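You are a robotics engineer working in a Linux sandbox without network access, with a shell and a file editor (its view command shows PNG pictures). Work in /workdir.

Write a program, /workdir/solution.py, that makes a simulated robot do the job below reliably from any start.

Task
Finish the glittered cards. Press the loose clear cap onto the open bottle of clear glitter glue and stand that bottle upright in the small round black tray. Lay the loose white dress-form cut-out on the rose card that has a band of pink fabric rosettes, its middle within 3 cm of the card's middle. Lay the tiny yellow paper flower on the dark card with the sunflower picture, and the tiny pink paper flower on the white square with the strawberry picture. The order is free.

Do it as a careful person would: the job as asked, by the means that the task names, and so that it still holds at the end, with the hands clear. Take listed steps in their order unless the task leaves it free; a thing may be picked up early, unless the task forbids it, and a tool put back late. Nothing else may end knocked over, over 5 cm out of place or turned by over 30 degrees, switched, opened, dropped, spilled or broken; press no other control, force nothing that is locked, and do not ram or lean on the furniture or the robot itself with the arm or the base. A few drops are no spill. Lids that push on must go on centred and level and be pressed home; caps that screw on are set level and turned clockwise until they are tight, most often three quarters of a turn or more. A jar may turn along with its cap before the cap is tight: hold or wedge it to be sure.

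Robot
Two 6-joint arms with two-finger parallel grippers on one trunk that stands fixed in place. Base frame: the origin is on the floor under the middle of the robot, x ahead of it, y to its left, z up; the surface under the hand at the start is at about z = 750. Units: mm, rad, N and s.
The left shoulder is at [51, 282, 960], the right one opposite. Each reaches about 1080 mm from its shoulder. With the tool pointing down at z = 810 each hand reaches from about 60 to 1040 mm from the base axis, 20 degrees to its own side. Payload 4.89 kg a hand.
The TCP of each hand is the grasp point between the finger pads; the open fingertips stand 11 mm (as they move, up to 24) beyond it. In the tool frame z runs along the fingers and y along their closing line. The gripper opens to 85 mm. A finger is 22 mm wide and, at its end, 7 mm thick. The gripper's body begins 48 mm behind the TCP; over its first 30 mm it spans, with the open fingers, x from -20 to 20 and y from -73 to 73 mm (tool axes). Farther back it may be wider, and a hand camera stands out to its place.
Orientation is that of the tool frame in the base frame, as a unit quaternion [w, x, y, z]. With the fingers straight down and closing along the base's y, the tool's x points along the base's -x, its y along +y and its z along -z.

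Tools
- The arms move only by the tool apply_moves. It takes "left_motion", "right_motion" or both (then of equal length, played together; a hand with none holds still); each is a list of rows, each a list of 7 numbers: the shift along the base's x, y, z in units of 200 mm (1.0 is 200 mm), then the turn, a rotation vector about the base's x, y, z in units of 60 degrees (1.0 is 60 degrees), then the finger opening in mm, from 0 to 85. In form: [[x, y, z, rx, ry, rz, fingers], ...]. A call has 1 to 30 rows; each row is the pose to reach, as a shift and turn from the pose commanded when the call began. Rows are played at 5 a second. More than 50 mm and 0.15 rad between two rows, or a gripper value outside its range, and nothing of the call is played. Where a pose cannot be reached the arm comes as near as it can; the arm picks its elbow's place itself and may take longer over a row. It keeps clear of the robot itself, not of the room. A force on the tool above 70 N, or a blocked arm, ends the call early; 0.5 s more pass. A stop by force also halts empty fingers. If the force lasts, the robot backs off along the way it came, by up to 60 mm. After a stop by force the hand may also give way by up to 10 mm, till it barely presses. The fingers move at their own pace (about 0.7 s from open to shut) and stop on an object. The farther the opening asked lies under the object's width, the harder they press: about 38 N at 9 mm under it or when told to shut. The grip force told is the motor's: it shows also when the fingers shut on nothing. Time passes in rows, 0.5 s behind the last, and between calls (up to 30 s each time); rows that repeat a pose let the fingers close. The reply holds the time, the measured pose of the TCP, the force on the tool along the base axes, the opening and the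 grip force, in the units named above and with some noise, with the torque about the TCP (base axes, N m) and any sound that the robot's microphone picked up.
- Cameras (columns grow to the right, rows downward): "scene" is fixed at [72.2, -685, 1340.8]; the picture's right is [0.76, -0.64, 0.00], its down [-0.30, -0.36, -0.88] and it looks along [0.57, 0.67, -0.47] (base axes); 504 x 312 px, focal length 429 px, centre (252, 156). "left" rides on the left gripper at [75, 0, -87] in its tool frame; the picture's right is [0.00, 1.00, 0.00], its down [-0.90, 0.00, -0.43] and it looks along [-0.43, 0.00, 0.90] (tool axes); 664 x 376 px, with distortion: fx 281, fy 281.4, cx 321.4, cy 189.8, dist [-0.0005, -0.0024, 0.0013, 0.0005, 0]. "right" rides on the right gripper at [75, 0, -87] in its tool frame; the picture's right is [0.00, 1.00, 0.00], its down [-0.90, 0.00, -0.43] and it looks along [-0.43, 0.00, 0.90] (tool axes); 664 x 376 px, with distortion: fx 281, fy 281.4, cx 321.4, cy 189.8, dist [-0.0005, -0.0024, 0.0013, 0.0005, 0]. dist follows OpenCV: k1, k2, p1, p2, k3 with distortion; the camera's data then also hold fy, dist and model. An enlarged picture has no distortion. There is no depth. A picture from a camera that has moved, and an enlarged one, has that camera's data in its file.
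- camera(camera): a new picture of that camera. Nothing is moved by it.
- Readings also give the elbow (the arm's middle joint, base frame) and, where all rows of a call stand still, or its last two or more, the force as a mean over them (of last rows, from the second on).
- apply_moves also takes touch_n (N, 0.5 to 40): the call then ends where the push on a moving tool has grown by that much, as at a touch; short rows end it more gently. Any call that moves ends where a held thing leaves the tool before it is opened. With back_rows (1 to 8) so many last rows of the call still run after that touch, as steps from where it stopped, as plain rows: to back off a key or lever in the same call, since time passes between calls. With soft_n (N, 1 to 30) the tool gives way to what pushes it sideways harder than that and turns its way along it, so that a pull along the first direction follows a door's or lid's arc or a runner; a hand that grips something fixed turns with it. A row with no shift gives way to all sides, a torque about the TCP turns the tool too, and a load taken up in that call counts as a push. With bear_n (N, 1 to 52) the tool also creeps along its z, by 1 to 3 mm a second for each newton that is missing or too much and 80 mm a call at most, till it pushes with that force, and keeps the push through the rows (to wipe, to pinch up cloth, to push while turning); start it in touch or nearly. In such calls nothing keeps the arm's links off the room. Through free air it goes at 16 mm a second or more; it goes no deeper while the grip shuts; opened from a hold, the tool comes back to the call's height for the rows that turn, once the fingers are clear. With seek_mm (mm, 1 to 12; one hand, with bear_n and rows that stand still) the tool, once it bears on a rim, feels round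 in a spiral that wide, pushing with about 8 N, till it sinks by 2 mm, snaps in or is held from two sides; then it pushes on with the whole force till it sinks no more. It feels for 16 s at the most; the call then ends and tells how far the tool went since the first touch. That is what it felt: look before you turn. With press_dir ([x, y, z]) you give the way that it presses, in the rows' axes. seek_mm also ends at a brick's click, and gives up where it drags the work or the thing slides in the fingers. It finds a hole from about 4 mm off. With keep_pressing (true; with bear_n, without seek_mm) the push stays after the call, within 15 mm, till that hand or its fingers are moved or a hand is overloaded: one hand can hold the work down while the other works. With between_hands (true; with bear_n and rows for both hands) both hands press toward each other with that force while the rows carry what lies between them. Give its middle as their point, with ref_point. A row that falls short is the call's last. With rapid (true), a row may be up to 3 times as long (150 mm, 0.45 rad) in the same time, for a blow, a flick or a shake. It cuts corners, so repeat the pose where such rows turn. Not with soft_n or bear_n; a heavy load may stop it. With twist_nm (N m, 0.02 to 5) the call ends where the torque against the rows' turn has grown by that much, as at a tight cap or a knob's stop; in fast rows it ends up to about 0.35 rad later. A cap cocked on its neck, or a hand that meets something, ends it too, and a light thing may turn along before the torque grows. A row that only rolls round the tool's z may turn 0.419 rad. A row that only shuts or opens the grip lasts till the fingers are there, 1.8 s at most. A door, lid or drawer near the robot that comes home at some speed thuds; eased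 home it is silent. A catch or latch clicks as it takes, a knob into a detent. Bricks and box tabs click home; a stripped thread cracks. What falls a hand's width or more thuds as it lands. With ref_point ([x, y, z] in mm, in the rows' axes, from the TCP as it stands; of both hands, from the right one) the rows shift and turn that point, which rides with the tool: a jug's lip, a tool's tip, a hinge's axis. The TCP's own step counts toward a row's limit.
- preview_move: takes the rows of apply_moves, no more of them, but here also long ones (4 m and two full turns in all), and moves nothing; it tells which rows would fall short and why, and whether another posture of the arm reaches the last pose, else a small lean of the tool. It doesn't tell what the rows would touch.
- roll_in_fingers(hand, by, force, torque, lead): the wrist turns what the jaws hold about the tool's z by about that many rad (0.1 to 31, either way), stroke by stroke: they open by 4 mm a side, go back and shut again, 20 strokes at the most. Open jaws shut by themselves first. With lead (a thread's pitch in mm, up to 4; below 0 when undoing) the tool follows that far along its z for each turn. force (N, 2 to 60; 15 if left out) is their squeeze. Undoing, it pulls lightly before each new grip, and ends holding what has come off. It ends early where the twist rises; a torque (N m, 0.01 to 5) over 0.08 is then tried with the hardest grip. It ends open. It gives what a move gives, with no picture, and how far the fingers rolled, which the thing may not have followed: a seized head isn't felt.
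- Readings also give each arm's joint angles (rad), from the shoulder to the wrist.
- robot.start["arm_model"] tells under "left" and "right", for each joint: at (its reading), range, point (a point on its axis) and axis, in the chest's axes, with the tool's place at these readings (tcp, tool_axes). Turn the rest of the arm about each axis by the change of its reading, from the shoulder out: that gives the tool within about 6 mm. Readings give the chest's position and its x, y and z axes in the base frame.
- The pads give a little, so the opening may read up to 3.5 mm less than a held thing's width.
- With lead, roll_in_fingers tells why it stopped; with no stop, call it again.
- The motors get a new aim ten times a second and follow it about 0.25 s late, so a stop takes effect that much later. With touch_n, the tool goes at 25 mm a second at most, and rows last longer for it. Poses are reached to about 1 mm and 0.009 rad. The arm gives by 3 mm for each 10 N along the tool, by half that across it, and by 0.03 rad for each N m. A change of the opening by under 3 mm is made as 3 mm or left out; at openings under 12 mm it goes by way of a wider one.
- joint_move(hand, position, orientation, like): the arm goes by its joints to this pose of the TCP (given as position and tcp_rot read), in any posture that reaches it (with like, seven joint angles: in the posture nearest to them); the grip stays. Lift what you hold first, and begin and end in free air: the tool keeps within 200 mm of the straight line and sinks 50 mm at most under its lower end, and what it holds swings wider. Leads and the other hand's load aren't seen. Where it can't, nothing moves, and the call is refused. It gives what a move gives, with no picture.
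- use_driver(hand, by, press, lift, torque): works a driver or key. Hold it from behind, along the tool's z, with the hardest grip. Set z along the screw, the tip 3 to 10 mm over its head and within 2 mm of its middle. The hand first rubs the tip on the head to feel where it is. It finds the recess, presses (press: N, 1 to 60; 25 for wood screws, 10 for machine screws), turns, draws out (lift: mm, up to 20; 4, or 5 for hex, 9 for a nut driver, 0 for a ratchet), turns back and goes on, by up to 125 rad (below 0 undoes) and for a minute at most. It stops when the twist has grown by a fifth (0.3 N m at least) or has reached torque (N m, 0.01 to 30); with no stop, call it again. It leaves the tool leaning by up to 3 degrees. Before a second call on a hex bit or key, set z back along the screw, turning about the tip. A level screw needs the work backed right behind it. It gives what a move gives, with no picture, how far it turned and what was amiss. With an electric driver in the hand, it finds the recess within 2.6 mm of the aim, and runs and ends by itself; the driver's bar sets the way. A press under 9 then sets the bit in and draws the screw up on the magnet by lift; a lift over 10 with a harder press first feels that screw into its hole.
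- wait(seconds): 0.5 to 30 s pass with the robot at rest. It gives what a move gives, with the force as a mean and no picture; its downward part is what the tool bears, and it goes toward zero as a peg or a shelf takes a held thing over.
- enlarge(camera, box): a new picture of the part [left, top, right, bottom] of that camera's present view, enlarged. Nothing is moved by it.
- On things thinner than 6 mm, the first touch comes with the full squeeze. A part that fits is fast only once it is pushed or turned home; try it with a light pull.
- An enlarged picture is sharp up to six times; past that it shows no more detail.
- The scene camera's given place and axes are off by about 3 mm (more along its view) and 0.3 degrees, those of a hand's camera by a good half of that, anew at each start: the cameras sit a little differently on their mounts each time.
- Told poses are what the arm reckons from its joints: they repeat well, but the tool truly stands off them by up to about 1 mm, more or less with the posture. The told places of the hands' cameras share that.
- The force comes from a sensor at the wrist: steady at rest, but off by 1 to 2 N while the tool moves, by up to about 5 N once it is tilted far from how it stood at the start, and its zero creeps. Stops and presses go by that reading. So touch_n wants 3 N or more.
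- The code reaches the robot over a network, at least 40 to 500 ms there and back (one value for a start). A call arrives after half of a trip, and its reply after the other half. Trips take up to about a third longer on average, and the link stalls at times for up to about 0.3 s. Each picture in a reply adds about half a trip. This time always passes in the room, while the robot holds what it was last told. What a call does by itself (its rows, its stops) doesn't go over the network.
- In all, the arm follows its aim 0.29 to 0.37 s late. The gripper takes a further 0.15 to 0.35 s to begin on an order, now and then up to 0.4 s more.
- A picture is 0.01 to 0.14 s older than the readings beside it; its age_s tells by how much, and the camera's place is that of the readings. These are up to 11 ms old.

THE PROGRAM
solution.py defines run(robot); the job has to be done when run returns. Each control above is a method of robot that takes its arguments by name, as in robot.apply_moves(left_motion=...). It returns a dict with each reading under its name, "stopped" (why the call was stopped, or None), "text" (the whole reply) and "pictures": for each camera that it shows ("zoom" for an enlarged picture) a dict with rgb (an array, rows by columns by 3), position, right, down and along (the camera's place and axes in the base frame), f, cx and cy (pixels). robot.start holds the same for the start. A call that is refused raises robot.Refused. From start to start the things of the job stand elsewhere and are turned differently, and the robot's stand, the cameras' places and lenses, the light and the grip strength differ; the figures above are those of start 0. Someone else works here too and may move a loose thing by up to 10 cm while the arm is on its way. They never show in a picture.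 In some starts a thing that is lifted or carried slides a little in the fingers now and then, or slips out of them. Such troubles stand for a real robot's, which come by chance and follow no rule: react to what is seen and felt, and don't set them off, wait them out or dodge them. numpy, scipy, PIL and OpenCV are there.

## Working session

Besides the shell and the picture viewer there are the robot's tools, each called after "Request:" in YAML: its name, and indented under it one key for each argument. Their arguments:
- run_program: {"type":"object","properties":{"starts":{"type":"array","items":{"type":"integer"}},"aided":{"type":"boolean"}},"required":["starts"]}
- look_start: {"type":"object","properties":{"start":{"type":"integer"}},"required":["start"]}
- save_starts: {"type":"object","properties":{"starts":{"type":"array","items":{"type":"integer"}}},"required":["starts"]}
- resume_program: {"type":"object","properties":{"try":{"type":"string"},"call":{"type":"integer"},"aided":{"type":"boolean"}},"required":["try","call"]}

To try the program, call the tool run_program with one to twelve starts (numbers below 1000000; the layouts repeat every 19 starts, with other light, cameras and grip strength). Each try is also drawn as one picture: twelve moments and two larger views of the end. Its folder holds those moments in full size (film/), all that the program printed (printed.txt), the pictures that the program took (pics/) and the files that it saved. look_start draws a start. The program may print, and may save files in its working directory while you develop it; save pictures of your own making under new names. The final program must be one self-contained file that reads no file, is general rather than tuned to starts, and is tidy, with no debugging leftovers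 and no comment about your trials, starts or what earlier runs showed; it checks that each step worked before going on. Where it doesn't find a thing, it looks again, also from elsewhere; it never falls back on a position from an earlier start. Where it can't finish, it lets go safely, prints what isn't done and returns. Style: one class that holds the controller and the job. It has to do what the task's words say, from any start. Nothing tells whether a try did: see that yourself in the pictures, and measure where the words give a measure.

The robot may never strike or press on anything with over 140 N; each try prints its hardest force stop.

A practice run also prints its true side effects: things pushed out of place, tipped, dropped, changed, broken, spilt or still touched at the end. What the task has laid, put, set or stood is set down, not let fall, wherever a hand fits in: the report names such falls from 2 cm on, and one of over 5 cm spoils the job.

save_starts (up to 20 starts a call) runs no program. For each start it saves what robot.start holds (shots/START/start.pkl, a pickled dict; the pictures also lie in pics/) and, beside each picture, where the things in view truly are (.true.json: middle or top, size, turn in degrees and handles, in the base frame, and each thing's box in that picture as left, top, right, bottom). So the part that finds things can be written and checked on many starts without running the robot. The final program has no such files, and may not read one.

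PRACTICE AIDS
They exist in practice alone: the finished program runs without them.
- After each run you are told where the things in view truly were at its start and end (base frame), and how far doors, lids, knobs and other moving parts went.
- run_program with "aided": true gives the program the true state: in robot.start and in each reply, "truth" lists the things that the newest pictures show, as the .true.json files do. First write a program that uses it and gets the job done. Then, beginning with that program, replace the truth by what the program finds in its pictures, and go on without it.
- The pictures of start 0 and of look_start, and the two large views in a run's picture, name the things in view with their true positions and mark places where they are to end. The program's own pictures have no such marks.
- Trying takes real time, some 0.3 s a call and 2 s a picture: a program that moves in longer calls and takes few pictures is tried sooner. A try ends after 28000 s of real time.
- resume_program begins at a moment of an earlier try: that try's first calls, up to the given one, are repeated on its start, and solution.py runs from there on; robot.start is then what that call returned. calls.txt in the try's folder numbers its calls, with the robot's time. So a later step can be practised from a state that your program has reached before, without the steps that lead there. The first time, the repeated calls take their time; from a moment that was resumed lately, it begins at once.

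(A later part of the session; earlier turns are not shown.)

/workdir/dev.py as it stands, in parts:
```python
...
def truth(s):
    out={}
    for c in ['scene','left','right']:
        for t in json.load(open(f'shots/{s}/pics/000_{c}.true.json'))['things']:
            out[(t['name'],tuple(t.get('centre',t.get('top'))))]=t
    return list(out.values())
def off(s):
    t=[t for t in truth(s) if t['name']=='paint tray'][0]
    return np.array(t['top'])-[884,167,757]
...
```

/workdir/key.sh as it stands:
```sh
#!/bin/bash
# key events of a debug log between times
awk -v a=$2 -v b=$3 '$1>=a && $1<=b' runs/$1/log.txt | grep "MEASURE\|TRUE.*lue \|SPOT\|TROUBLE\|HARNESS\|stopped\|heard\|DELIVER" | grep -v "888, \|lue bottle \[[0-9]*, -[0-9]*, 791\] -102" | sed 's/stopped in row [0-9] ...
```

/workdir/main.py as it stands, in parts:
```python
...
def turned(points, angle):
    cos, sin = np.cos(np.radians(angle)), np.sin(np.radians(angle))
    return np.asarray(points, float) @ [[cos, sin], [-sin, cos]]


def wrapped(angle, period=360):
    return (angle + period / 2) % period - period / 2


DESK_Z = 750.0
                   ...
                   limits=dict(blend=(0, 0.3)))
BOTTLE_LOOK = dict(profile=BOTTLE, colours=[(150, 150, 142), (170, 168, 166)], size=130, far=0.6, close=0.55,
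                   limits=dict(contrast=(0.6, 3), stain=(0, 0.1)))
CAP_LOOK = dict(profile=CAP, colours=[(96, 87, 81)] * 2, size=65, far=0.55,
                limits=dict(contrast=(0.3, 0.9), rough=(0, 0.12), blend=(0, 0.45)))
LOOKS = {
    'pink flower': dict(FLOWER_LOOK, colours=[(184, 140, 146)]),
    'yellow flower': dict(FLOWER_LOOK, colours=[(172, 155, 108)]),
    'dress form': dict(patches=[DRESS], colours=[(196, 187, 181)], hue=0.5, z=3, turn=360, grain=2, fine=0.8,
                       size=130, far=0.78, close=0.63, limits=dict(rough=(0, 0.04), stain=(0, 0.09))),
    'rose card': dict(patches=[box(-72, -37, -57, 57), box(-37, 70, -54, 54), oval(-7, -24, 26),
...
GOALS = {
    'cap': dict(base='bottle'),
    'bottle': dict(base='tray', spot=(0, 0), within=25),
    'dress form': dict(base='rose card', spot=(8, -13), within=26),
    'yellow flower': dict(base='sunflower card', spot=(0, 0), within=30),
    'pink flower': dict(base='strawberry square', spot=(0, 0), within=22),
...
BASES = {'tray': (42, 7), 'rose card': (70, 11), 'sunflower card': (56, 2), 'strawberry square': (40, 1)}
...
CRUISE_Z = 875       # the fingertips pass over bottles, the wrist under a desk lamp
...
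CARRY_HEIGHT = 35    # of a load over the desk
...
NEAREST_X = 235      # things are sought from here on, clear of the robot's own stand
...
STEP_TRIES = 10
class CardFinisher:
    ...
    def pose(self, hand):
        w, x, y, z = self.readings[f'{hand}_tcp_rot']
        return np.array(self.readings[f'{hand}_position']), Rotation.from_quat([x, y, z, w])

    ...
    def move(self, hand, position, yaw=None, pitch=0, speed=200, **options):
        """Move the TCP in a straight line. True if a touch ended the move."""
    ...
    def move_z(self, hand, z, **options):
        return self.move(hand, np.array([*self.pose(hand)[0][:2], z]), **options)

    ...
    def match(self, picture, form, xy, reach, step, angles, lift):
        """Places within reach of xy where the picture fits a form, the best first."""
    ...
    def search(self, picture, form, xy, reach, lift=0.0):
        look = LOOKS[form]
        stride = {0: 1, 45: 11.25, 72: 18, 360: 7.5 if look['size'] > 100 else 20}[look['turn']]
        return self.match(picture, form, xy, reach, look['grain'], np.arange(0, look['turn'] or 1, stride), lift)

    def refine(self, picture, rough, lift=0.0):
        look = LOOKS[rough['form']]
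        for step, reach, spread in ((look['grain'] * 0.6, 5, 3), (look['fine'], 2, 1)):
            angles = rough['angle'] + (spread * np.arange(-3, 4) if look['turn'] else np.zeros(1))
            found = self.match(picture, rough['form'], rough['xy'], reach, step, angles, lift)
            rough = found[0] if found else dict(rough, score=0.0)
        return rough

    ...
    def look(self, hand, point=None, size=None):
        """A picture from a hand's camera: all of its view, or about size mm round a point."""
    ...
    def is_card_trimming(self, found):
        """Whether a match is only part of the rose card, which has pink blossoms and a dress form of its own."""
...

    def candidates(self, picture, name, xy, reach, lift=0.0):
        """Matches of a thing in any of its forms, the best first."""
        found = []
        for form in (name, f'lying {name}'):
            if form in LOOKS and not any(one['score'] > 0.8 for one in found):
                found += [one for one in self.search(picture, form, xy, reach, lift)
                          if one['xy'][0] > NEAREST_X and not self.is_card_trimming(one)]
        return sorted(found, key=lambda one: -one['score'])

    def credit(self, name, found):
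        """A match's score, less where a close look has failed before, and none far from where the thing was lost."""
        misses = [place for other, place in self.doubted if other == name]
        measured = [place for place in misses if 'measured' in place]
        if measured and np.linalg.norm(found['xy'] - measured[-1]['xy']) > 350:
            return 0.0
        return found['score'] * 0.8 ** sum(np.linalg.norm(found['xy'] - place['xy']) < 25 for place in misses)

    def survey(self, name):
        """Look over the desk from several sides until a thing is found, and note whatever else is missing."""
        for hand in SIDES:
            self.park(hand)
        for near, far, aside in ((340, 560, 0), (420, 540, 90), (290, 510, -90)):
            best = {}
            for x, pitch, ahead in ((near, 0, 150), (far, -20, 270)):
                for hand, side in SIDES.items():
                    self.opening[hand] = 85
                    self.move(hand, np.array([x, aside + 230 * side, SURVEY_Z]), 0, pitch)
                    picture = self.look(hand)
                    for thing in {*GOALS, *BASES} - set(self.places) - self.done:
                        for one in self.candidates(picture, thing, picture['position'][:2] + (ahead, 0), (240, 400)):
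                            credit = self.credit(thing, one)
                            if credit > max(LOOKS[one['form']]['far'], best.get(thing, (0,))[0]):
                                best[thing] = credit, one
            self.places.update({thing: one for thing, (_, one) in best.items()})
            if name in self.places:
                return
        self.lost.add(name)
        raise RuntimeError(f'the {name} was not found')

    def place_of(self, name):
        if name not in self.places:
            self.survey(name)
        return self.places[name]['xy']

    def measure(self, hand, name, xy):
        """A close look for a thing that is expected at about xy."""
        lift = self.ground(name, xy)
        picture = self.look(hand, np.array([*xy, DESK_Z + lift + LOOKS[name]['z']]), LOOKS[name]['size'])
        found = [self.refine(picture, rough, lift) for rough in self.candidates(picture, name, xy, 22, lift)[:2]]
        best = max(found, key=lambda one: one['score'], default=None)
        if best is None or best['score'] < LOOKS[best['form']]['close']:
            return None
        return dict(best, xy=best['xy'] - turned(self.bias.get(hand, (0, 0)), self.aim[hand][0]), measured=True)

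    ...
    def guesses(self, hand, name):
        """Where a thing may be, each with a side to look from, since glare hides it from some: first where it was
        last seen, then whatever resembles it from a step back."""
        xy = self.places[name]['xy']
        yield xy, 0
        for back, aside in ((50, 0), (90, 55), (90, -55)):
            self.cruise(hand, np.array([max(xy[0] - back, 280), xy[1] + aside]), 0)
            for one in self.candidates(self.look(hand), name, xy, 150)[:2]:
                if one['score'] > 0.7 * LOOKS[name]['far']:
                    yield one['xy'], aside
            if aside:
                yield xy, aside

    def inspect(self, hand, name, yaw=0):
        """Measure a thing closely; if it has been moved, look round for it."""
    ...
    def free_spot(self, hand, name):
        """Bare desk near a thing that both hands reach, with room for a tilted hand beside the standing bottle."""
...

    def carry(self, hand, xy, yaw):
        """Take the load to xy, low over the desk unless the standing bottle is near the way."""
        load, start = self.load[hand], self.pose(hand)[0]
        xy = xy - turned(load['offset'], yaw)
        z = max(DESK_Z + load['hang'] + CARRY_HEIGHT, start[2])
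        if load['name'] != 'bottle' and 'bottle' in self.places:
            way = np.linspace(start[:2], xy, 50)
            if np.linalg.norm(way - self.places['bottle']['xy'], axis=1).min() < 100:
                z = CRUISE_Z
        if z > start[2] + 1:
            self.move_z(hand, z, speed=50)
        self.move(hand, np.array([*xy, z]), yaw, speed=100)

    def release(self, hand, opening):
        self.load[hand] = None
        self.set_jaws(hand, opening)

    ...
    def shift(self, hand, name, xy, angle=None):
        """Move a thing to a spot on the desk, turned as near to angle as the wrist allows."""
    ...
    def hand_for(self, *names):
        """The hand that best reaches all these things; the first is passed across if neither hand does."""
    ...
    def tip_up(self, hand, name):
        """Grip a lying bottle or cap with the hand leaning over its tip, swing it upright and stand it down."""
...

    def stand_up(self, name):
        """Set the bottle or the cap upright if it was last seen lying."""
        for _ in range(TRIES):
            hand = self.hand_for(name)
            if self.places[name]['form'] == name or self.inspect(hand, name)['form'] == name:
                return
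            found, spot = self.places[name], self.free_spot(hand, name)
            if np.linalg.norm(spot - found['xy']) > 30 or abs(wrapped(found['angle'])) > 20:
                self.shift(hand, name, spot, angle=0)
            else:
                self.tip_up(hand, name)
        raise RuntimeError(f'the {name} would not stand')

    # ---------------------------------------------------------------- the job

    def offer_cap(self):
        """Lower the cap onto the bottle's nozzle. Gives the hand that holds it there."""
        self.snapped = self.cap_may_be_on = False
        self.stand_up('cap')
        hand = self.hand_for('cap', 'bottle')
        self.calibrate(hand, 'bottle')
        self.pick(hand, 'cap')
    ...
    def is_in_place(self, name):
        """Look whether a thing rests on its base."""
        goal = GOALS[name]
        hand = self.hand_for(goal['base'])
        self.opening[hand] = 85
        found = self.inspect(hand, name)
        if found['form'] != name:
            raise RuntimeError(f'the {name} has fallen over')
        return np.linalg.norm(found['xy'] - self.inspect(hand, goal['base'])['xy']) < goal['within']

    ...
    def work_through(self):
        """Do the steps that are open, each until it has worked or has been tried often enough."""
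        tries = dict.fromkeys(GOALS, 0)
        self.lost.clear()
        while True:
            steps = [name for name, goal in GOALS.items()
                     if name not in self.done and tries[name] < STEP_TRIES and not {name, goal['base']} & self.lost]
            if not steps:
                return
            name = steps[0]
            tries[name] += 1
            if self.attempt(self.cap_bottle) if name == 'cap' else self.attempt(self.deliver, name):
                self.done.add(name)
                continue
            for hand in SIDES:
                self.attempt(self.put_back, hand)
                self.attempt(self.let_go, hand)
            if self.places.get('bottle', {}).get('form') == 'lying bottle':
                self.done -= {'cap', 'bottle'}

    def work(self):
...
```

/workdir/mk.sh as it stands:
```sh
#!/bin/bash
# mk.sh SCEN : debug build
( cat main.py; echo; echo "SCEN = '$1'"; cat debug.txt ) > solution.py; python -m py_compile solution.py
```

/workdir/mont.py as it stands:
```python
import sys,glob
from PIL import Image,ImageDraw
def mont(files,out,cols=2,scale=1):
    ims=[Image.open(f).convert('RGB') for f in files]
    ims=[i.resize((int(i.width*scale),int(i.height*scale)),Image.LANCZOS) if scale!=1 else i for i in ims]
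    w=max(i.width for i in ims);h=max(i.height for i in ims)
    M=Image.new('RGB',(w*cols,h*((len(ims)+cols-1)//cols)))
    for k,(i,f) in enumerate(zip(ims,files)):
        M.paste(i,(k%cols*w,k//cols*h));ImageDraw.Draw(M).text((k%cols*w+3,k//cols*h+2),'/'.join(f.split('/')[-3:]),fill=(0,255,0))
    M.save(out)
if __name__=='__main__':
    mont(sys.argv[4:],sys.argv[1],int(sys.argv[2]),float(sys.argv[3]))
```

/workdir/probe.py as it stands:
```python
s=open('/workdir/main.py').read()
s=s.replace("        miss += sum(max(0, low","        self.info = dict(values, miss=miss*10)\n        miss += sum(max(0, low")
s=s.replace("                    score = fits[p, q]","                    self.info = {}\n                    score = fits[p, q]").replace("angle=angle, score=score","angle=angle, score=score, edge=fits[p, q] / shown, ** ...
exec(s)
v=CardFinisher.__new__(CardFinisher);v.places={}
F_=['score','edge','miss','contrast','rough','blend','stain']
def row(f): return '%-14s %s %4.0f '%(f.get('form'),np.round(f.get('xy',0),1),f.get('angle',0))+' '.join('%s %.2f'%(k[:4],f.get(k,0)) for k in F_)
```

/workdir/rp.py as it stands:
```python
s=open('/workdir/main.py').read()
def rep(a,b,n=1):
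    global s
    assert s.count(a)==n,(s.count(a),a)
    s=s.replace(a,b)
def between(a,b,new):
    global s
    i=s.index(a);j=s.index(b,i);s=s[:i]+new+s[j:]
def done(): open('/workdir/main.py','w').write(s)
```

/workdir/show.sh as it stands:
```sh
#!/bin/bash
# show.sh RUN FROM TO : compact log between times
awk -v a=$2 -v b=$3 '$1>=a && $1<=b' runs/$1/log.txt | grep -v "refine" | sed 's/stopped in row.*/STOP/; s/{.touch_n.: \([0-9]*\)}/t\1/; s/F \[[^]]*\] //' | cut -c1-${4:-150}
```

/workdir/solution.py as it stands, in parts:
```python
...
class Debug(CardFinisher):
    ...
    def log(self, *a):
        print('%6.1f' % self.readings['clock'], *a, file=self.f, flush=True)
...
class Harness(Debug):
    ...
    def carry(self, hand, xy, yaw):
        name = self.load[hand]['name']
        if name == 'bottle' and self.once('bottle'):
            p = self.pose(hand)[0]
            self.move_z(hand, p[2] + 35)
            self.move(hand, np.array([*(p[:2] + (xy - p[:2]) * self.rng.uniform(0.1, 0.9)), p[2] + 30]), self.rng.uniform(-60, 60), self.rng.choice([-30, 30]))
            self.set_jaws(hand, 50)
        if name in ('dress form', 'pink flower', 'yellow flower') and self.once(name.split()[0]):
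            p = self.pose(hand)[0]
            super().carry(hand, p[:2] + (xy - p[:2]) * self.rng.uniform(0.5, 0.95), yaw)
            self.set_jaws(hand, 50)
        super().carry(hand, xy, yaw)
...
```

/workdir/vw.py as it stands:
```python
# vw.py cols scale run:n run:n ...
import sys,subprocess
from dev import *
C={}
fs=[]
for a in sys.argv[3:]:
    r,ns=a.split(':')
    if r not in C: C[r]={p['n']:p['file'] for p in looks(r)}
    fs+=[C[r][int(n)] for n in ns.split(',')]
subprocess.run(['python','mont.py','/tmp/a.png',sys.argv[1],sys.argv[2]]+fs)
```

```bash
cd /workdir; cat > slips.py <<'EOF'
import glob,re,sys,numpy as np
for f in sorted(glob.glob('runs/0*/log.txt')):
    if f.split('/')[1][:3] < (sys.argv[1] if len(sys.argv)>1 else '007'): continue
    hold=None;out=[];harn=False
    for l in open(f):
        if 'HARNESS' in l: harn=True
        m=re.match(r'\s*([\d.]+) ([lr]) (\d+) (\{.*\})? ?(\[.*?\]) \[.*?\] F .* gap ([\d.]+) ([\d.]+) (.*)',l)
        if not m: continue
        t,pos,gap,F=float(m[1]),np.array(eval(m[5])),float(m[6]),float(m[7])
        if hold is None and F>5 and gap>8: hold=(t,pos,gap,m[2]);harn=False
        elif hold and m[2]==hold[3] and (F<3 or 'left the tool' in l):
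            slip='left the tool' in l or gap<hold[2]-2
            out.append('%s%.0f:%.0fs/%.0fmm%s'%('SLIP ' if slip else '',hold[2],t-hold[0],np.linalg.norm(pos-hold[1]),'h' if harn else ''));hold=None
    print(f.split('/')[1],' '.join(out))
EOF
python slips.py | cut -c1-330; ./key.sh 010_start9 215 420 | grep -v "TRUE cap"| tail -42
```

```text
007_start0 13:16s/85mm SLIP 20:4s/197mm 19:10s/46mm 20:14s/430mm 25:12s/306mm
007_start9 14:17s/242mm SLIP 24:11s/306mm 20:14s/195mm 19:17s/425mm
008_start21 14:17s/110mm 25:16s/615mm 26:12s/304mm 20:12s/194mm 20:14s/429mm
008_start23 14:16s/108mm SLIP 25:6s/339mm 25:11s/295mm SLIP 26:4s/183mm 26:10s/167mm 20:11s/197mm SLIP 20:4s/164mm 19:12s/311mm
008_start25 14:19s/136mm 25:16s/566mm 24:13s/303mm 20:12s/196mm 20:15s/429mm
008_start26 12:18s/135mm 25:14s/479mm SLIP 26:5s/264mm 26:10s/80mm 20:12s/195mm 20:14s/429mm
008_start27 14:19s/171mm 25:18s/684mm SLIP 25:6s/305mm 20:12s/195mm 20:15s/427mm
008_start30 13:16s/132mm 25:16s/638mm 25:12s/304mm 20:11s/196mm 20:13s/427mm
009_start0 13:6s/102mmh 14:11s/238mm 14:12s/8mm 13:10s/3mm 14:12s/5mm 14:12s/8mm 13:10s/3mm 14:17s/144mm 25:14s/527mm
009_start1 14:6s/156mmh 14:10s/1mm 14:11s/7mm 13:10s/3mm 14:16s/186mm 25:16s/666mm
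009_start3 14:6s/139mmh 14:15s/178mm 25:14s/473mm
010_start3 14:6s/139mmh 14:21s/2mm SLIP 14:7s/353mm 14:12s/30mm 14:12s/117mm 12:2s/35mm 14:12s/44mm 14:12s/7mm 13:11s/5mm 14:19s/350mm 25:5s/273mmh
010_start5 12:6s/109mmh 14:13s/194mm 14:9s/78mm 12:11s/4mm 12:17s/228mm 25:6s/414mmh 19:2s/0mm 19:2s/0mm 19:2s/0mm 19:2s/0mm 19:2s/0mm
010_start9 14:7s/273mmh 14:12s/49mm 14:9s/82mm 12:11s/5mm 14:16s/148mm 25:6s/322mmh SLIP 25:4s/237mm 25:9s/125mm 25:11s/22mm 12:6s/2mm 25:12s/421mm
277.6 MEASURE bottle [587.0, 91.0] -> lying bottle [587.3, 91.3] 4 0.86
286.8 l 15 t3 [575.0, 90.3, 771.2] [4.0, 0.0] F [-0.2, 0.7, 0.3] gap 50.0 0.0 STOP 
291.1 TRUE bottle [587, 91, 798] 94.0 90; cap [621, 93, 798] -86.0 90
293.2 TRUE bottle [484, 20, 797] 90.0 90; cap [519, 20, 797] -91.0 90
295.1 TRUE bottle [485, 20, 771] 90.0 90; cap [519, 20, 771] -91.0 90
297.4 l 21 t3 [472.1, 19.8, 775.2] [0.0, 0.0] F [0.0, 0.2, 0.2] gap 24.8 24.9 STOP 
297.4 TRUE bottle [484, 20, 763] 90.0 90; cap [519, 19, 763] -91.0 90
302.8 MEASURE bottle [484.0, 20.0] -> None
306.1 MEASURE bottle [484.0, 22.0] -> None
307.2 MEASURE bottle [463.0, 23.0] -> lying bottle [484.8, 20.3] 0 0.91
308.4 MEASURE bottle [485.0, 20.0] -> None
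312.6 MEASURE bottle [504.0, 170.0] -> None
314.1 MEASURE bottle [486.0, 170.0] -> None
316.1 MEASURE bottle [484.0, 20.0] -> lying bottle [485.0, 19.9] 0 0.91
319.1 SPOT [484. 20.]
321.9 MEASURE bottle [485.0, 20.0] -> None
325.2 MEASURE bottle [483.0, 24.0] -> None
326.4 MEASURE bottle [462.0, 23.0] -> lying bottle [484.9, 20.1] 0 0.91
327.6 MEASURE bottle [485.0, 20.0] -> None
331.7 MEASURE bottle [503.0, 170.0] -> None
333.0 MEASURE bottle [487.0, 170.0] -> None
335.0 MEASURE bottle [485.0, 20.0] -> lying bottle [484.8, 19.7] 0 0.90
343.8 l 14 t3 [485.8, 20.0, 770.1] [0.0, 60.0] F [0.2, 1.7, -0.3] gap 49.6 0.1 STOP 
346.5 TRUE bottle [484, 19, 763] 90.0 90; cap [519, 19, 762] -90.0 90
348.2 TRUE bottle [484, 19, 807] 90.0 91; cap [518, 19, 807] -94.0 91
352.2 TRUE bottle [494, 20, 816] 80.0 0; cap [494, 20, 850] -11.0 0
353.7 TRUE bottle [495, 20, 798] 80.0 0; cap [495, 20, 832] -11.0 0
355.7 l 20 t3 [485.4, 19.8, 793.4] [0.0, -30.0] F [-0.1, 0.0, 1.6] gap 25.2 25.6 STOP 
355.7 TRUE bottle [494, 20, 791] 80.0 0; cap [494, 20, 826] -11.0 0
362.1 MEASURE bottle [493.0, 20.0] -> bottle [494.6, 20.3] 0 0.90
374.9 DELIVER bottle
377.7 MEASURE tray [834.0, 268.0] -> tray [834.9, 267.7] 2 0.89
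381.0 MEASURE bottle [495.0, 20.0] -> bottle [493.9, 21.1] 0 0.90
388.6 TRUE bottle [493, 21, 791] 89.0 0; cap [493, 21, 826] -3.0 0
390.1 TRUE bottle [493, 20, 827] 89.0 0; cap [493, 20, 861] -3.0 0
395.2 TRUE bottle [834, 268, 826] 59.0 0; cap [834, 269, 861] -33.0 0
395.2 MEASURE tray [835.0, 268.0] -> tray [834.1, 268.9] 3 0.84
397.0 TRUE bottle [834, 268, 806] 59.0 0; cap [834, 268, 841] -33.0 0
399.4 l 20 t3 [835.0, 268.5, 802.1] [0.0, 0.0] F [-0.1, 1.6, 0.7] gap 25.2 26.2 STOP 
399.4 TRUE bottle [834, 268, 798] 59.0 0; cap [834, 268, 832] -33.0 0
405.1 MEASURE bottle [835.0, 268.0] -> bottle [834.7, 268.8] 0 0.83
406.2 MEASURE tray [835.0, 268.0] -> tray [835.3, 267.7] 2 0.76
```

```bash
cd /workdir; python - <<'EOF'
from rp import *
rep("rough=(0, 0.12), blend=(0, 0.45)","rough=(0, 0.12), blend=(0, 0.28)")
rep("size=130, far=0.6, close=0.55,","size=130, far=0.6, close=0.66,")
between("    def candidates(","    def credit(",'''    def candidates(self, picture, name, xy, reach, most, lift=0.0):
        """The best few matches of each form that a thing can have; a bottle that is to get its cap has to stand."""
        found = []
        for form in [name] if picture['load'] == 'cap' else sorted({name, f'lying {name}'} & set(LOOKS)):
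            found += [one for one in self.search(picture, form, xy, reach, lift)
                      if one['xy'][0] > NEAREST_X and not self.is_card_trimming(one)][:most]
        return sorted(found, key=lambda one: -one['score'])

''')
rep("""                    for thing in {*GOALS, *BASES} - set(self.places) - self.done:
                        for one in self.candidates(picture, thing, picture['position'][:2] + (ahead, 0), (240, 400)):
""","""                    middle = picture['position'][:2] + (ahead, 0)
                    for thing in {*GOALS, *BASES} - set(self.places) - self.done:
                        for one in self.candidates(picture, thing, middle, (240, 400), most=10):
""")
rep("""        found = [self.refine(picture, rough, lift) for rough in self.candidates(picture, name, xy, 22, lift)[:2]]
""","""        found = [self.refine(picture, rough, lift) for rough in self.candidates(picture, name, xy, 22, 2, lift)]
""")
rep("self.candidates(self.look(hand), name, xy, 150)[:2]:","self.candidates(self.look(hand), name, xy, 150, most=2)[:3]:")
between("    def carry(","    def release(",'''    def detour(self, start, goal):
        """A point to take the bottle by, so that it passes over other things as little as it can."""
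        turns = (start + goal) / 2 + 25 * (np.indices((13, 13)).reshape(2, -1).T - 6)
        ways = np.concatenate([np.linspace(start, turns, 30), np.linspace(turns, goal, 30)])
        cost = np.linalg.norm(np.diff(ways, axis=0), axis=-1).sum(0) + 0.01 * np.linalg.norm(turns - goal, axis=-1)
        for other in set(self.places) - {'bottle', 'tray'}:
            nearest = np.linalg.norm(ways - self.places[other]['xy'], axis=-1).min(0)
            cost += 3 * np.maximum(0, 0.55 * LOOKS[other]['size'] - nearest)
        return turns[cost.argmin()]

    def carry(self, hand, xy, yaw):
        """Take the load to xy, low over the desk unless the standing bottle is near the way."""
        load, start = self.load[hand], self.pose(hand)[0]
        way = [xy - turned(load['offset'], yaw)]
        z = max(DESK_Z + load['hang'] + CARRY_HEIGHT, start[2])
        if load['name'] == 'bottle':
            if np.linalg.norm(way[0] - start[:2]) > 200:
                way.insert(0, self.detour(start[:2], way[0]))
        elif 'bottle' in self.places:
            if np.linalg.norm(np.linspace(start[:2], way[0], 50) - self.places['bottle']['xy'], axis=1).min() < 100:
                z = CRUISE_Z
        if z > start[2] + 1:
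            self.move_z(hand, z, speed=50)
        for point in way:
            self.move(hand, np.array([*point, z]), yaw, speed=100)

''')
between("    def stand_up(","    # ---------------------------------------------------------------- the job",'''    def stand_up(self, name):
        """Set a thing upright if it was last seen lying: bring it to a free spot, turn it there, and tip it up."""
        hand, spot = self.hand_for(name), None
        for _ in range(STEP_TRIES):
            if self.places[name]['form'] == name or self.inspect(hand, name)['form'] == name:
                return
            found = self.places[name]
            spot = self.free_spot(hand, name) if spot is None else spot
            if np.linalg.norm(spot - found['xy']) > 30 or abs(wrapped(found['angle'])) > 20:
                self.shift(hand, name, spot, angle=0)
            else:
                self.tip_up(hand, name)
        raise RuntimeError(f'the {name} would not stand')

''')
rep("""        goal = GOALS[name]
        if np.linalg.norm(self.place_of(name) - self.place_of(goal['base'])) < goal['within'] and self.is_in_place(name):
            return
""","""        goal = GOALS[name]
        self.stand_up(name)
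        distance = np.linalg.norm(self.place_of(name) - self.place_of(goal['base']))
        if distance < goal['within'] and self.is_in_place(name):
            return
""")
rep("""            if self.places.get('bottle', {}).get('form') == 'lying bottle':
                self.done -= {'cap', 'bottle'}
""","")
done()
EOF
python - <<'EOF'
from probe import *
v.places={k:dict(xy=np.array(p,float)) for k,p in {'pink flower':(480,-20),'yellow flower':(580,-20),'dress form':(538,80),'rose card':(825,28),'sunflower card':(758,-99),'strawberry square':(876,-184)}.items()}
import json,glob
from dev import truth,off
for s in range(19):
    b=[t for t in truth(s) if t['name']=='glitter glue bottle' and t['centre'][0]<700]
    if not b: continue
    b=np.array(b[0]['centre'][:2],float)-off(s)[:2]
    print(s,b,v.detour(b,np.array([884.,167])))
EOF
```

```text
0 [ 467. -156.] [775.5 130.5]
1 [ 456. -345.] [670.  61.]
2 [ 422. -241.] [753. 113.]
3 [ 567. -186.] [750.5 115.5]
4 [ 422. -160.] [628.   78.5]
5 [ 464. -272.] [699.   97.5]
6 [ 564. -301.] [699.  83.]
7 [476. -86.] [655.   90.5]
8 [ 362. -278.] [748.   94.5]
9 [509.  33.] [546.5  25. ]
10 [543. -12.] [638.5  77.5]
11 [ 449. -302.] [691.5  82.5]
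12 [ 504. -361.] [669.  53.]
13 [ 569. -202.] [751.5 132.5]
14 [ 468. -155.] [776. 131.]
15 [ 452. -284.] [718.   91.5]
16 [ 383. -199.] [558.5   9. ]
17 [ 380. -267.] [757. 100.]
18 [ 384. -224.] [759.  121.5]
```

```bash
cd /workdir; sed -i 's/self.rng.uniform(0.1, 0.9)), p\[2\] + 30/self.rng.uniform(0.1, 0.45)), p[2] + 30/' debug.txt; ./mk.sh bottle,dress,pink,yellow
```

```text
(no output)
```

Request:
run_program:
  starts: [2,4,6,7]
  aided: true

```text
start 2: the program ran to its end; ended at 893 s after 508 calls; force stops 0; side effects: glue crystal tipped; picture: runs/011_start2/film.png
truly, at the start (base frame, mm): glitter glue bottle middle [372.0, -241.0, 791.0], turned -149.0 degrees; paint tray top [834.0, 167.0, 757.0], turned -90.0 degrees; chipboard dress form middle [488.0, 80.0, 752.0], turned -90.0 degrees; rose card middle [775.0, 28.0, 758.0], turned -74.0 degrees; paper flower middle [530.0, -20.0, 753.0], turned -90.0 degrees; sunflower card middle [708.0, -99.0, 751.0], turned -92.0 degrees; paper flower middle [430.0, -20.0, 753.0], turned -90.0 degrees; strawberry card topper middle [826.0, -184.0, 750.0], turned -100.0 degrees; blush rosette middle [772.0, 240.0, 786.0]; powder jar lid middle [778.0, 230.0, 776.0], turned -90.0 degrees; cream rosette middle [736.0, 273.0, 767.0]; embossing powder jar middle [778.0, 230.0, 766.0], turned -90.0 degrees; card kit pack middle [662.0, 271.0, 756.0], turned -110.0 degrees; chipboard tag middle [760.0, 176.0, 756.0], turned -90.0 degrees; chipboard ring middle [775.0, 162.0, 756.0], turned -90.0 degrees; paper pad middle [614.0, 246.0, 752.0], turned -110.0 degrees
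truly, at the end (base frame, mm): glitter glue bottle middle [816.0, 183.0, 769.0], turned 90.0 degrees; paint tray top [813.0, 174.0, 757.0], turned -98.0 degrees; chipboard dress form middle [787.0, 19.0, 763.0], turned -74.0 degrees; paper flower middle [706.0, -101.0, 755.0], turned -90.0 degrees; sunflower card middle [708.0, -98.0, 751.0], turned -92.0 degrees; paper flower middle [826.0, -185.0, 753.0], turned -90.0 degrees; strawberry card topper middle [826.0, -185.0, 750.0], turned -100.0 degrees; chiffon ribbon middle [562.0, -598.0, 750.0], its own corners [[534.0, -486.0, 750.0], [534.0, -708.0, 751.0], [584.0, -711.0, 750.0], [584.0, -488.0, 750.0]], 100% lying open; felt wiper middle [575.0, -770.0, 765.0], turned -80.0 degrees; bead tub middle [580.0, 790.0, 778.0], turned -90.0 degrees; crumpled paper scrap middle [619.0, -700.0, 761.0]; card strip middle [605.0, 515.0, 750.0], turned -86.0 degrees; card blank middle [625.0, 660.0, 750.0], turned -4.0 degrees
truly, parts that move: punch lever turns from 0 (shut) to 20 (open) degrees: -0 at the start, -0 to -0 on the way, -0 at the end; punch ram slides from 0 (shut) to 16 (open) mm: -0 at the start, -0 to -0 on the way, -0 at the end; control key slides from 0 (shut) to 3 (open) mm: -0 at the start, -0 to -0 on the way, -0 at the end; fn key slides from 0 (shut) to 3 (open) mm: -0 at the start, -0 to -0 on the way, -0 at the end; shift key slides from 0 (shut) to 3 (open) mm: -0 at the start, -0 to -0 on the way, -0 at the end; scale on key slides from 0 (shut) to 1 (open) mm: -0 at the start, -0 to -0 on the way, -0 at the end; caps lock key slides from 0 (shut) to 3 (open) mm: -0 at the start, -0 to -0 on the way, -0 at the end; front flap turns from 0 (shut) to 175 (open) degrees: -0 at the start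, -0 to -0 on the way, -0 at the end
Setback: the bottle slipped out of the fingers.
Setback: the bottle has fallen over.
Setback: the bottle slipped out of the fingers.
Setback: the bottle has fallen over.
Setback: the fingers did not get down beside the bottle.
Setback: the fingers did not get down beside the bottle.
Setback: the fingers did not get down beside the bottle.
Setback: the jaws missed the bottle.
Setback: the left hand was stopped: stopped in row 3 (left hand): the held thing left the tool; the commanded pose is now the measured one.
Setback: the jaws missed the bottle.
Setback: the dress form slipped out of the fingers.
Setback: the yellow flower slipped out of the fingers.
Setback: the pink flower slipped out of the fingers.
Setback: the jaws missed the bottle.
Setback: the jaws missed the bottle.
Setback: the jaws missed the bottle.
Setback: the jaws missed the bottle.
Setback: the jaws missed the bottle.
Setback: the jaws missed the bottle.
Setback: the jaws missed the bottle.
Setback: the jaws missed the bottle.
Setback: the jaws missed the bottle.
Setback: the jaws missed the bottle.
Not done: the bottle is not on the tray.

start 4: the program ran to its end; ended at 1916 s after 968 calls; force stops 0; side effects: none; picture: runs/011_start4/film.png
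truly, at the start (base frame, mm): glitter glue bottle middle [322.0, -160.0, 791.0], turned 71.0 degrees; paint tray top [784.0, 167.0, 757.0], turned -90.0 degrees; chipboard dress form middle [438.0, 80.0, 752.0], turned -90.0 degrees; rose card middle [725.0, 28.0, 758.0], turned -74.0 degrees; paper flower middle [480.0, -20.0, 753.0], turned -90.0 degrees; sunflower card middle [658.0, -99.0, 751.0], turned -92.0 degrees; paper flower middle [380.0, -20.0, 753.0], turned -90.0 degrees; strawberry card topper middle [776.0, -184.0, 750.0], turned -100.0 degrees; chiffon rosette middle [508.0, -331.0, 755.0]; chiffon rosette middle [516.0, -270.0, 755.0]; old card front middle [605.0, -415.0, 750.0], turned -94.0 degrees; coloured pencil middle [678.0, -321.0, 753.0], turned -168.0 degrees; left trim rosette middle [661.0, 49.0, 760.0]; paper pad middle [564.0, 246.0, 752.0], turned -110.0 degrees; glitter glue cap middle [788.0, -325.0, 826.0], turned -102.0 degrees; middle trim rosette middle [671.0, 13.0, 761.0]
truly, at the end (base frame, mm): glitter glue bottle middle [473.0, 7.0, 793.0], turned -171.0 degrees; paint tray top [784.0, 167.0, 757.0], turned -90.0 degrees; chipboard dress form middle [737.0, 15.0, 763.0], turned -73.0 degrees; paper flower middle [479.0, -21.0, 752.0], turned -90.0 degrees; sunflower card middle [658.0, -101.0, 751.0], turned -91.0 degrees; paper flower middle [777.0, -184.0, 753.0], turned -89.0 degrees; strawberry card topper middle [776.0, -184.0, 750.0], turned -100.0 degrees; chiffon ribbon middle [512.0, -598.0, 750.0], its own corners [[484.0, -486.0, 750.0], [484.0, -708.0, 751.0], [534.0, -711.0, 750.0], [534.0, -488.0, 750.0]], 100% lying open; felt wiper middle [525.0, -770.0, 765.0], turned -80.0 degrees; crumpled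 paper scrap middle [569.0, -700.0, 761.0]; card strip middle [555.0, 515.0, 750.0], turned -86.0 degrees; card blank middle [575.0, 660.0, 750.0], turned -4.0 degrees; rubber stamp middle [630.0, -660.0, 763.0], turned -95.0 degrees; rubber stamp middle [620.0, -755.0, 763.0], turned -82.0 degrees; punch lever middle [618.0, 425.0, 806.0], turned to -0.0 degrees (shut 0.0, open 20.0); chiffon rosette middle [508.0, -331.0, 755.0]
truly, parts that move: punch lever turns from 0 (shut) to 20 (open) degrees: -0 at the start, -0 to -0 on the way, -0 at the end; punch ram slides from 0 (shut) to 16 (open) mm: -0 at the start, -0 to -0 on the way, -0 at the end; control key slides from 0 (shut) to 3 (open) mm: -0 at the start, -0 to -0 on the way, -0 at the end; fn key slides from 0 (shut) to 3 (open) mm: -0 at the start, -0 to -0 on the way, -0 at the end; shift key slides from 0 (shut) to 3 (open) mm: -0 at the start, -0 to -0 on the way, -0 at the end; caps lock key slides from 0 (shut) to 3 (open) mm: -0 at the start, -0 to -0 on the way, -0 at the end; scale on key slides from 0 (shut) to 1 (open) mm: -0 at the start, -0 to -0 on the way, -0 at the end; front flap turns from 0 (shut) to 175 (open) degrees: -0 at the start, -0 to -0 on the way, -0 at the end
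Setback: the bottle slipped out of the fingers.
Setback: the bottle has fallen over.
Setback: the bottle is not where it was seen.
Setback: the bottle is not where it was seen.
Setback: the bottle is not where it was seen.
Setback: the bottle is not where it was seen.
Setback: the bottle is not where it was seen.
Setback: the bottle is not where it was seen.
Setback: the bottle is not where it was seen.
Setback: the bottle is not where it was seen.
Setback: the dress form slipped out of the fingers.
Setback: the fingers did not get down beside the yellow flower.
Setback: the fingers did not get down beside the yellow flower.
Setback: the fingers did not get down beside the yellow flower.
Setback: the fingers did not get down beside the yellow flower.
Setback: the fingers did not get down beside the yellow flower.
Setback: the fingers did not get down beside the yellow flower.
Setback: the fingers did not get down beside the yellow flower.
Setback: the fingers did not get down beside the yellow flower.
Setback: the fingers did not get down beside the yellow flower.
Setback: the fingers did not get down beside the yellow flower.
Setback: the pink flower slipped out of the fingers.
Setback: the bottle is not where it was seen.
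Setback: the bottle is not where it was seen.
Setback: the bottle is not where it was seen.
Setback: the bottle is not where it was seen.
Setback: the bottle is not where it was seen.
Setback: the bottle was not found.
Setback: the fingers did not get down beside the yellow flower.
Setback: the fingers did not get down beside the yellow flower.
Setback: the fingers did not get down beside the yellow flower.
Setback: the fingers did not get down beside the yellow flower.
Setback: the fingers did not get down beside the yellow flower.
Setback: the fingers did not get down beside the yellow flower.
Setback: the fingers did not get down beside the yellow flower.
Setback: the fingers did not get down beside the yellow flower.
Setback: the fingers did not get down beside the yellow flower.
Setback: the fingers did not get down beside the yellow flower.
Not done: the bottle is not on the tray.
Not done: the yellow flower is not on the sunflower card.

start 6: the program ran to its end; ended at 884 s after 504 calls; force stops 0; side effects: none; picture: runs/011_start6/film.png
truly, at the start (base frame, mm): glitter glue bottle middle [464.0, -351.0, 791.0], turned 151.0 degrees; paint tray top [784.0, 117.0, 757.0], turned -90.0 degrees; chipboard dress form middle [438.0, 30.0, 752.0], turned -90.0 degrees; rose card middle [725.0, -22.0, 758.0], turned -74.0 degrees; paper flower middle [480.0, -70.0, 753.0], turned -90.0 degrees; sunflower card middle [658.0, -149.0, 751.0], turned -92.0 degrees; strawberry card topper middle [776.0, -234.0, 750.0], turned -100.0 degrees; left trim rosette middle [661.0, -1.0, 760.0]; middle trim rosette middle [671.0, -37.0, 761.0]; blush rosette middle [722.0, 190.0, 786.0]; chipboard tag middle [710.0, 127.0, 756.0], turned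 -90.0 degrees; paper pad middle [564.0, 196.0, 752.0], turned -109.0 degrees; chipboard ring middle [725.0, 113.0, 756.0], turned -90.0 degrees; powder jar lid middle [728.0, 180.0, 776.0], turned -90.0 degrees; card kit pack middle [612.0, 221.0, 756.0], turned -109.0 degrees; front flap middle [722.0, -16.0, 760.0], turned to -0.0 degrees (shut 0.0, open 175.0)
truly, at the end (base frame, mm): glitter glue bottle middle [783.0, 118.0, 798.0], turned 153.0 degrees; paint tray top [784.0, 117.0, 757.0], turned -90.0 degrees; chipboard dress form middle [475.0, -70.0, 757.0], turned 86.0 degrees; rose card middle [726.0, -22.0, 758.0], turned -74.0 degrees; sunflower card middle [658.0, -150.0, 751.0], turned -92.0 degrees; paper flower middle [776.0, -235.0, 753.0], turned -92.0 degrees; strawberry card topper middle [776.0, -234.0, 750.0], turned -100.0 degrees; chiffon ribbon middle [512.0, -648.0, 750.0], its own corners [[484.0, -536.0, 750.0], [484.0, -758.0, 751.0], [534.0, -760.0, 750.0], [534.0, -538.0, 750.0]], 100% lying open; bead tub middle [530.0, 740.0, 778.0], turned -90.0 degrees; card blank middle [575.0, 610.0, 750.0], turned -4.0 degrees; crumpled paper scrap middle [569.0, -750.0, 761.0]; card strip middle [555.0, 465.0, 750.0], turned -86.0 degrees; chiffon rosette middle [508.0, -381.0, 755.0]; rubber stamp middle [630.0, -710.0, 763.0], turned -95.0 degrees; old card front middle [605.0, -465.0, 750.0], turned -94.0 degrees; bead dish middle [640.0, 735.0, 766.0], turned -90.0 degrees
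truly, parts that move: front flap turns from 0 (shut) to 175 (open) degrees: -0 at the start, -0 to -0 on the way, -0 at the end; punch lever turns from 0 (shut) to 20 (open) degrees: -0 at the start, -0 to -0 on the way, -0 at the end; punch ram slides from 0 (shut) to 16 (open) mm: -0 at the start, -0 to -0 on the way, -0 at the end; control key slides from 0 (shut) to 3 (open) mm: -0 at the start, -0 to -0 on the way, -0 at the end; fn key slides from 0 (shut) to 3 (open) mm: -0 at the start, -0 to -0 on the way, -0 at the end; shift key slides from 0 (shut) to 3 (open) mm: -0 at the start, -0 to -0 on the way, -0 at the end; scale on key slides from 0 (shut) to 1 (open) mm: -0 at the start, -0 to -0 on the way, -0 at the end; caps lock key slides from 0 (shut) to 3 (open) mm: -0 at the start, -0 to -0 on the way, -0 at the end
Setback: the bottle slipped out of the fingers.
Setback: the bottle has fallen over.
Setback: the dress form slipped out of the fingers.
Setback: the dress form is not where it was seen.
Setback: the dress form was not found.
Setback: the jaws missed the yellow flower.
Setback: the jaws missed the yellow flower.
Setback: the jaws missed the yellow flower.
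Setback: the jaws missed the yellow flower.
Setback: the jaws missed the yellow flower.
Setback: the jaws missed the yellow flower.
Setback: the yellow flower is not where it was seen.
Setback: the yellow flower was not found.
Setback: the pink flower slipped out of the fingers.
Setback: the dress form slipped out of the fingers.
Setback: the dress form is not where it was seen.
Setback: the dress form was not found.
Setback: the jaws missed the yellow flower.
Setback: the yellow flower is not where it was seen.
Setback: the yellow flower was not found.
Not done: the dress form is not on the rose card.
Not done: the yellow flower is not on the sunflower card.

start 7: the program ran to its end; ended at 548 s after 315 calls; force stops 0; side effects: none; picture: runs/011_start7/film.png
truly, at the start (base frame, mm): glitter glue bottle middle [376.0, -86.0, 791.0], turned 180.0 degrees; paint tray top [784.0, 167.0, 757.0], turned -90.0 degrees; chipboard dress form middle [438.0, 80.0, 752.0], turned -90.0 degrees; paper flower middle [480.0, -20.0, 753.0], turned -90.0 degrees; sunflower card middle [658.0, -99.0, 751.0], turned -92.0 degrees; paper flower middle [380.0, -20.0, 753.0], turned -90.0 degrees; strawberry card topper middle [776.0, -184.0, 750.0], turned -100.0 degrees; chiffon rosette middle [516.0, -270.0, 755.0]; paper pad middle [564.0, 246.0, 752.0], turned -110.0 degrees; chiffon rosette middle [508.0, -331.0, 755.0]; card kit pack middle [612.0, 271.0, 756.0], turned -110.0 degrees; blush rosette middle [722.0, 240.0, 786.0]; cream rosette middle [686.0, 273.0, 767.0]; coloured pencil middle [678.0, -321.0, 753.0], turned -168.0 degrees; glitter glue cap middle [400.0, -200.0, 760.0], turned -90.0 degrees; glitter glue cap middle [788.0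, -325.0, 826.0], turned -102.0 degrees
truly, at the end (base frame, mm): glitter glue bottle middle [781.0, 167.0, 798.0], turned 152.0 degrees; paint tray top [784.0, 167.0, 757.0], turned -90.0 degrees; chipboard dress form middle [685.0, 27.0, 767.0], turned -77.0 degrees; paper flower middle [659.0, -101.0, 755.0], turned -89.0 degrees; sunflower card middle [658.0, -100.0, 751.0], turned -92.0 degrees; paper flower middle [776.0, -184.0, 753.0], turned -60.0 degrees; strawberry card topper middle [776.0, -184.0, 750.0], turned -100.0 degrees; chiffon ribbon middle [512.0, -598.0, 750.0], its own corners [[484.0, -486.0, 750.0], [484.0, -708.0, 751.0], [534.0, -711.0, 750.0], [534.0, -488.0, 750.0]], 100% lying open; felt wiper middle [525.0, -770.0, 765.0], turned -80.0 degrees; crumpled paper scrap middle [569.0, -700.0, 761.0]; card strip middle [555.0, 515.0, 750.0], turned -86.0 degrees; card blank middle [575.0, 660.0, 750.0], turned -4.0 degrees; rubber stamp middle [630.0, -660.0, 763.0], turned -95.0 degrees; rubber stamp middle [620.0, -755.0, 763.0], turned -82.0 degrees; punch lever middle [618.0, 425.0, 806.0], turned to -0.0 degrees (shut 0.0, open 20.0); chiffon rosette middle [508.0, -331.0, 755.0]
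truly, parts that move: punch lever turns from 0 (shut) to 20 (open) degrees: -0 at the start, -0 to -0 on the way, -0 at the end; punch ram slides from 0 (shut) to 16 (open) mm: -0 at the start, -0 to -0 on the way, -0 at the end; front flap turns from 0 (shut) to 175 (open) degrees: -0 at the start, -0 to -0 on the way, -0 at the end; control key slides from 0 (shut) to 3 (open) mm: -0 at the start, -0 to -0 on the way, -0 at the end; fn key slides from 0 (shut) to 3 (open) mm: -0 at the start, -0 to -0 on the way, -0 at the end; shift key slides from 0 (shut) to 3 (open) mm: -0 at the start, -0 to -0 on the way, -0 at the end; scale tare key slides from 0 (shut) to 1 (open) mm: -0 at the start, -0 to -0 on the way, -0 at the end; scale on key slides from 0 (shut) to 1 (open) mm: -0 at the start, -0 to -0 on the way, -0 at the end
Setback: the bottle slipped out of the fingers.
Setback: the bottle has fallen over.
Setback: the dress form slipped out of the fingers.
Setback: the dress form is not where it was seen.
Setback: the dress form was not found.
Setback: the yellow flower slipped out of the fingers.
Setback: the pink flower slipped out of the fingers.
Setback: the dress form was not found.
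Not done: the dress form is not on the rose card.
```

```bash
cd /workdir; sed -i 's/TRUE.\*lue \\|/TRUE.*lue \\|TRUE.*dress\\|/' key.sh; t=$(grep -m1 "HARNESS dress" runs/011_start7/log.txt | awk '{print $1}'); ./key.sh 011_start7 $t 400 | head -16; echo; t=$(grep -m1 "HARNESS dress" runs/011_start6/log.txt | awk '{print $1}'); ./key.sh 011_start6 $t 500 | head -24; echo; grep -n "TROUBLE" runs/011_start2/log.txt | head -4;  grep -n "TROUBLE" runs/011_start4/log.txt | head -4
```

```text
277.1 TRUE dress form [437, 80, 752] -90.0 0
277.1 HARNESS dress
278.6 TRUE dress form [437, 81, 785] -90.0 0
282.3 TRUE dress form [686, 28, 787] -75.0 0
284.1 TRUE dress form [686, 28, 767] -75.0 10
284.1 TROUBLE ('the dress form slipped out of the fingers')
287.4 DELIVER dress form
288.8 MEASURE rose card [724.0, 29.0] -> rose card [725.4, 26.7] 16 0.59
290.9 MEASURE dress form [696.0, 32.0] -> None
294.2 MEASURE dress form [694.0, 30.0] -> None
298.1 MEASURE dress form [698.0, 24.0] -> None
299.5 MEASURE dress form [696.0, 32.0] -> None
303.3 MEASURE dress form [696.0, 34.0] -> dress form [686.1, 30.3] 13 0.65
304.7 MEASURE dress form [686.0, 30.0] -> None
306.5 MEASURE dress form [786.0, 66.0] -> None
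308.4 MEASURE dress form [696.0, 32.0] -> dress form [686.1, 29.5] 12 0.64

319.4 HARNESS dress
320.9 TRUE dress form [437, 30, 786] -90.0 1
322.7 r 14 [550.1, 8.7, 808.3] [-0.0, -0.0] F [0.3, -1.1, 0.0] gap 16.0 0.0 STOP held thing left the tool; the comma 
322.7 TRUE dress form [506, 17, 752] -80.0 0
322.7 TROUBLE ('the dress form slipped out of the fingers')
326.2 DELIVER dress form
327.9 MEASURE rose card [727.0, -25.0] -> rose card [727.3, -23.7] 15 0.66
330.3 MEASURE dress form [496.0, 20.0] -> dress form [506.8, 16.4] 10 0.94
331.7 MEASURE dress form [507.0, 16.0] -> dress form [507.4, 16.4] 10 0.93
340.8 r 15 t3 [517.2, 18.9, 771.6] [10.0, 0.0] F [0.8, -0.9, 0.9] gap 45.2 0.1 STOP 
344.2 TRUE dress form [506, 16, 752] -81.0 2
345.8 TRUE dress form [506, 16, 786] -80.0 2
348.9 TRUE dress form [738, -33, 787] -75.0 3
348.9 MEASURE rose card [727.0, -24.0] -> rose card [727.5, -24.5] 16 0.73
350.9 TRUE dress form [738, -33, 771] -75.0 3
353.0 r 20 t3 [748.7, -31.4, 786.2] [15.0, 0.0] F [0.5, -0.7, 1.5] gap 24.4 30.9 STOP 
353.0 TRUE dress form [738, -33, 764] -75.0 3
354.7 TRUE dress form [740, -39, 766] -75.0 5
356.1 TRUE dress form [740, -45, 779] -60.0 62
357.7 TRUE dress form [762, -45, 830] 161.0 91
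359.7 TRUE dress form [769, -76, 843] 118.0 90
359.7 MEASURE dress form [738.0, -34.0] -> None
361.2 TRUE dress form [697, -76, 843] 134.0 93
362.8 TRUE dress form [658, -20, 842] 129.0 90

93: 124.0 TROUBLE RuntimeError('the bottle slipped out of the fingers')
116: 134.8 TROUBLE RuntimeError('the bottle has fallen over')
182: 204.3 TROUBLE RuntimeError('the bottle slipped out of the fingers')
311: 301.3 TROUBLE RuntimeError('the bottle has fallen over')
92: 131.6 TROUBLE RuntimeError('the bottle slipped out of the fingers')
116: 147.2 TROUBLE RuntimeError('the bottle has fallen over')
323: 324.0 TROUBLE RuntimeError('the bottle is not where it was seen')
419: 398.0 TROUBLE RuntimeError('the bottle is not where it was seen')
```

```bash
cd /workdir; ./show.sh 011_start6 338 364 170 | grep -v MEAS; grep " look " runs/011_start6/log.txt | awk '$1==348.9||$1==359.7||$1==361.2||$1==362.8{printf "%s,",$3}' > /tmp/n;grep " look " runs/011_start7/log.txt | awk '$1==290.9||$1==304.7{printf "%s,",$3}' > /tmp/m; python vw.py 3 0.65 011_start6:$(sed 's/,$//' /tmp/n) 011_start7:$(sed 's/,$//' /tmp/m); awk '$1==290.9||$1==304.7' runs/011_start7/log.txt | grep refine
```

```text
 338.1 r 20 t3 [517.3, 17.9, 782.6] [10.0, 0.0] gap 45.2 0.0  
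 340.8 r 15 t3 [517.2, 18.9, 771.6] [10.0, 0.0] gap 45.2 0.1 STOP
 341.8 r 1  [516.4, 17.6, 772.4] [10.0, 0.0] gap 45.2 0.0  
 344.2 r 3  [516.3, 17.6, 773.6] [10.0, 0.0] gap 24.4 31.4  
 344.2    TRUE dress form [506, 16, 752] -81.0 2
 345.8 r 4  [516.6, 17.3, 807.5] [10.0, 0.0] gap 24.4 30.8  
 345.8    TRUE dress form [506, 16, 786] -80.0 2
 348.9 r 12  [748.4, -31.1, 808.6] [10.0, 0.0] gap 24.4 31.0  
 348.9    TRUE dress form [738, -33, 787] -75.0 3
 348.9 look 32 right 200 24.4 dress form
 350.9 r 4 t3 [748.3, -30.9, 792.5] [15.0, 0.0] gap 24.4 30.9  
 350.9    TRUE dress form [738, -33, 771] -75.0 3
 353.0 r 20 t3 [748.7, -31.4, 786.2] [15.0, 0.0] gap 24.4 30.9 STOP
 353.0    TRUE dress form [738, -33, 764] -75.0 3
 354.7 r 3  [748.7, -31.4, 786.2] [15.0, 0.0] gap 36.4 0.1  
 354.7    TRUE dress form [740, -39, 766] -75.0 5
 356.1 r 3  [748.5, -31.3, 806.1] [15.0, 0.0] gap 36.4 0.2  
 356.1    TRUE dress form [740, -45, 779] -60.0 62
 357.7 r 4  [748.3, -31.1, 874.8] [15.0, 0.0] gap 36.4 0.1  
 357.7    TRUE dress form [762, -45, 830] 161.0 91
 359.7 r 3  [758.8, -34.8, 875.2] [15.0, 0.0] gap 85.2 0.1  
 359.7    TRUE dress form [769, -76, 843] 118.0 90
 359.7 look 33 right 130 85.2 None
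 361.2 r 2  [687.7, -33.6, 874.7] [0.0, 0.0] gap 85.2 0.0  
 361.2    TRUE dress form [697, -76, 843] 134.0 93
 361.2 look 34 right  85.2 None
 362.8 r 2  [649.0, 20.7, 874.6] [0.0, 0.0] gap 85.2 0.1  
 362.8    TRUE dress form [658, -20, 842] 129.0 90
 362.8 look 35 right  85.2 None
 290.9    refine dress form [686.1, 28.3] 14 0.57
 290.9    refine dress form [718.9, 42.7] 272 0.29
 304.7    refine dress form [686.1, 30.3] 13 0.63
 304.7    refine dress form [697.3, 37.1] 201 0.38
```

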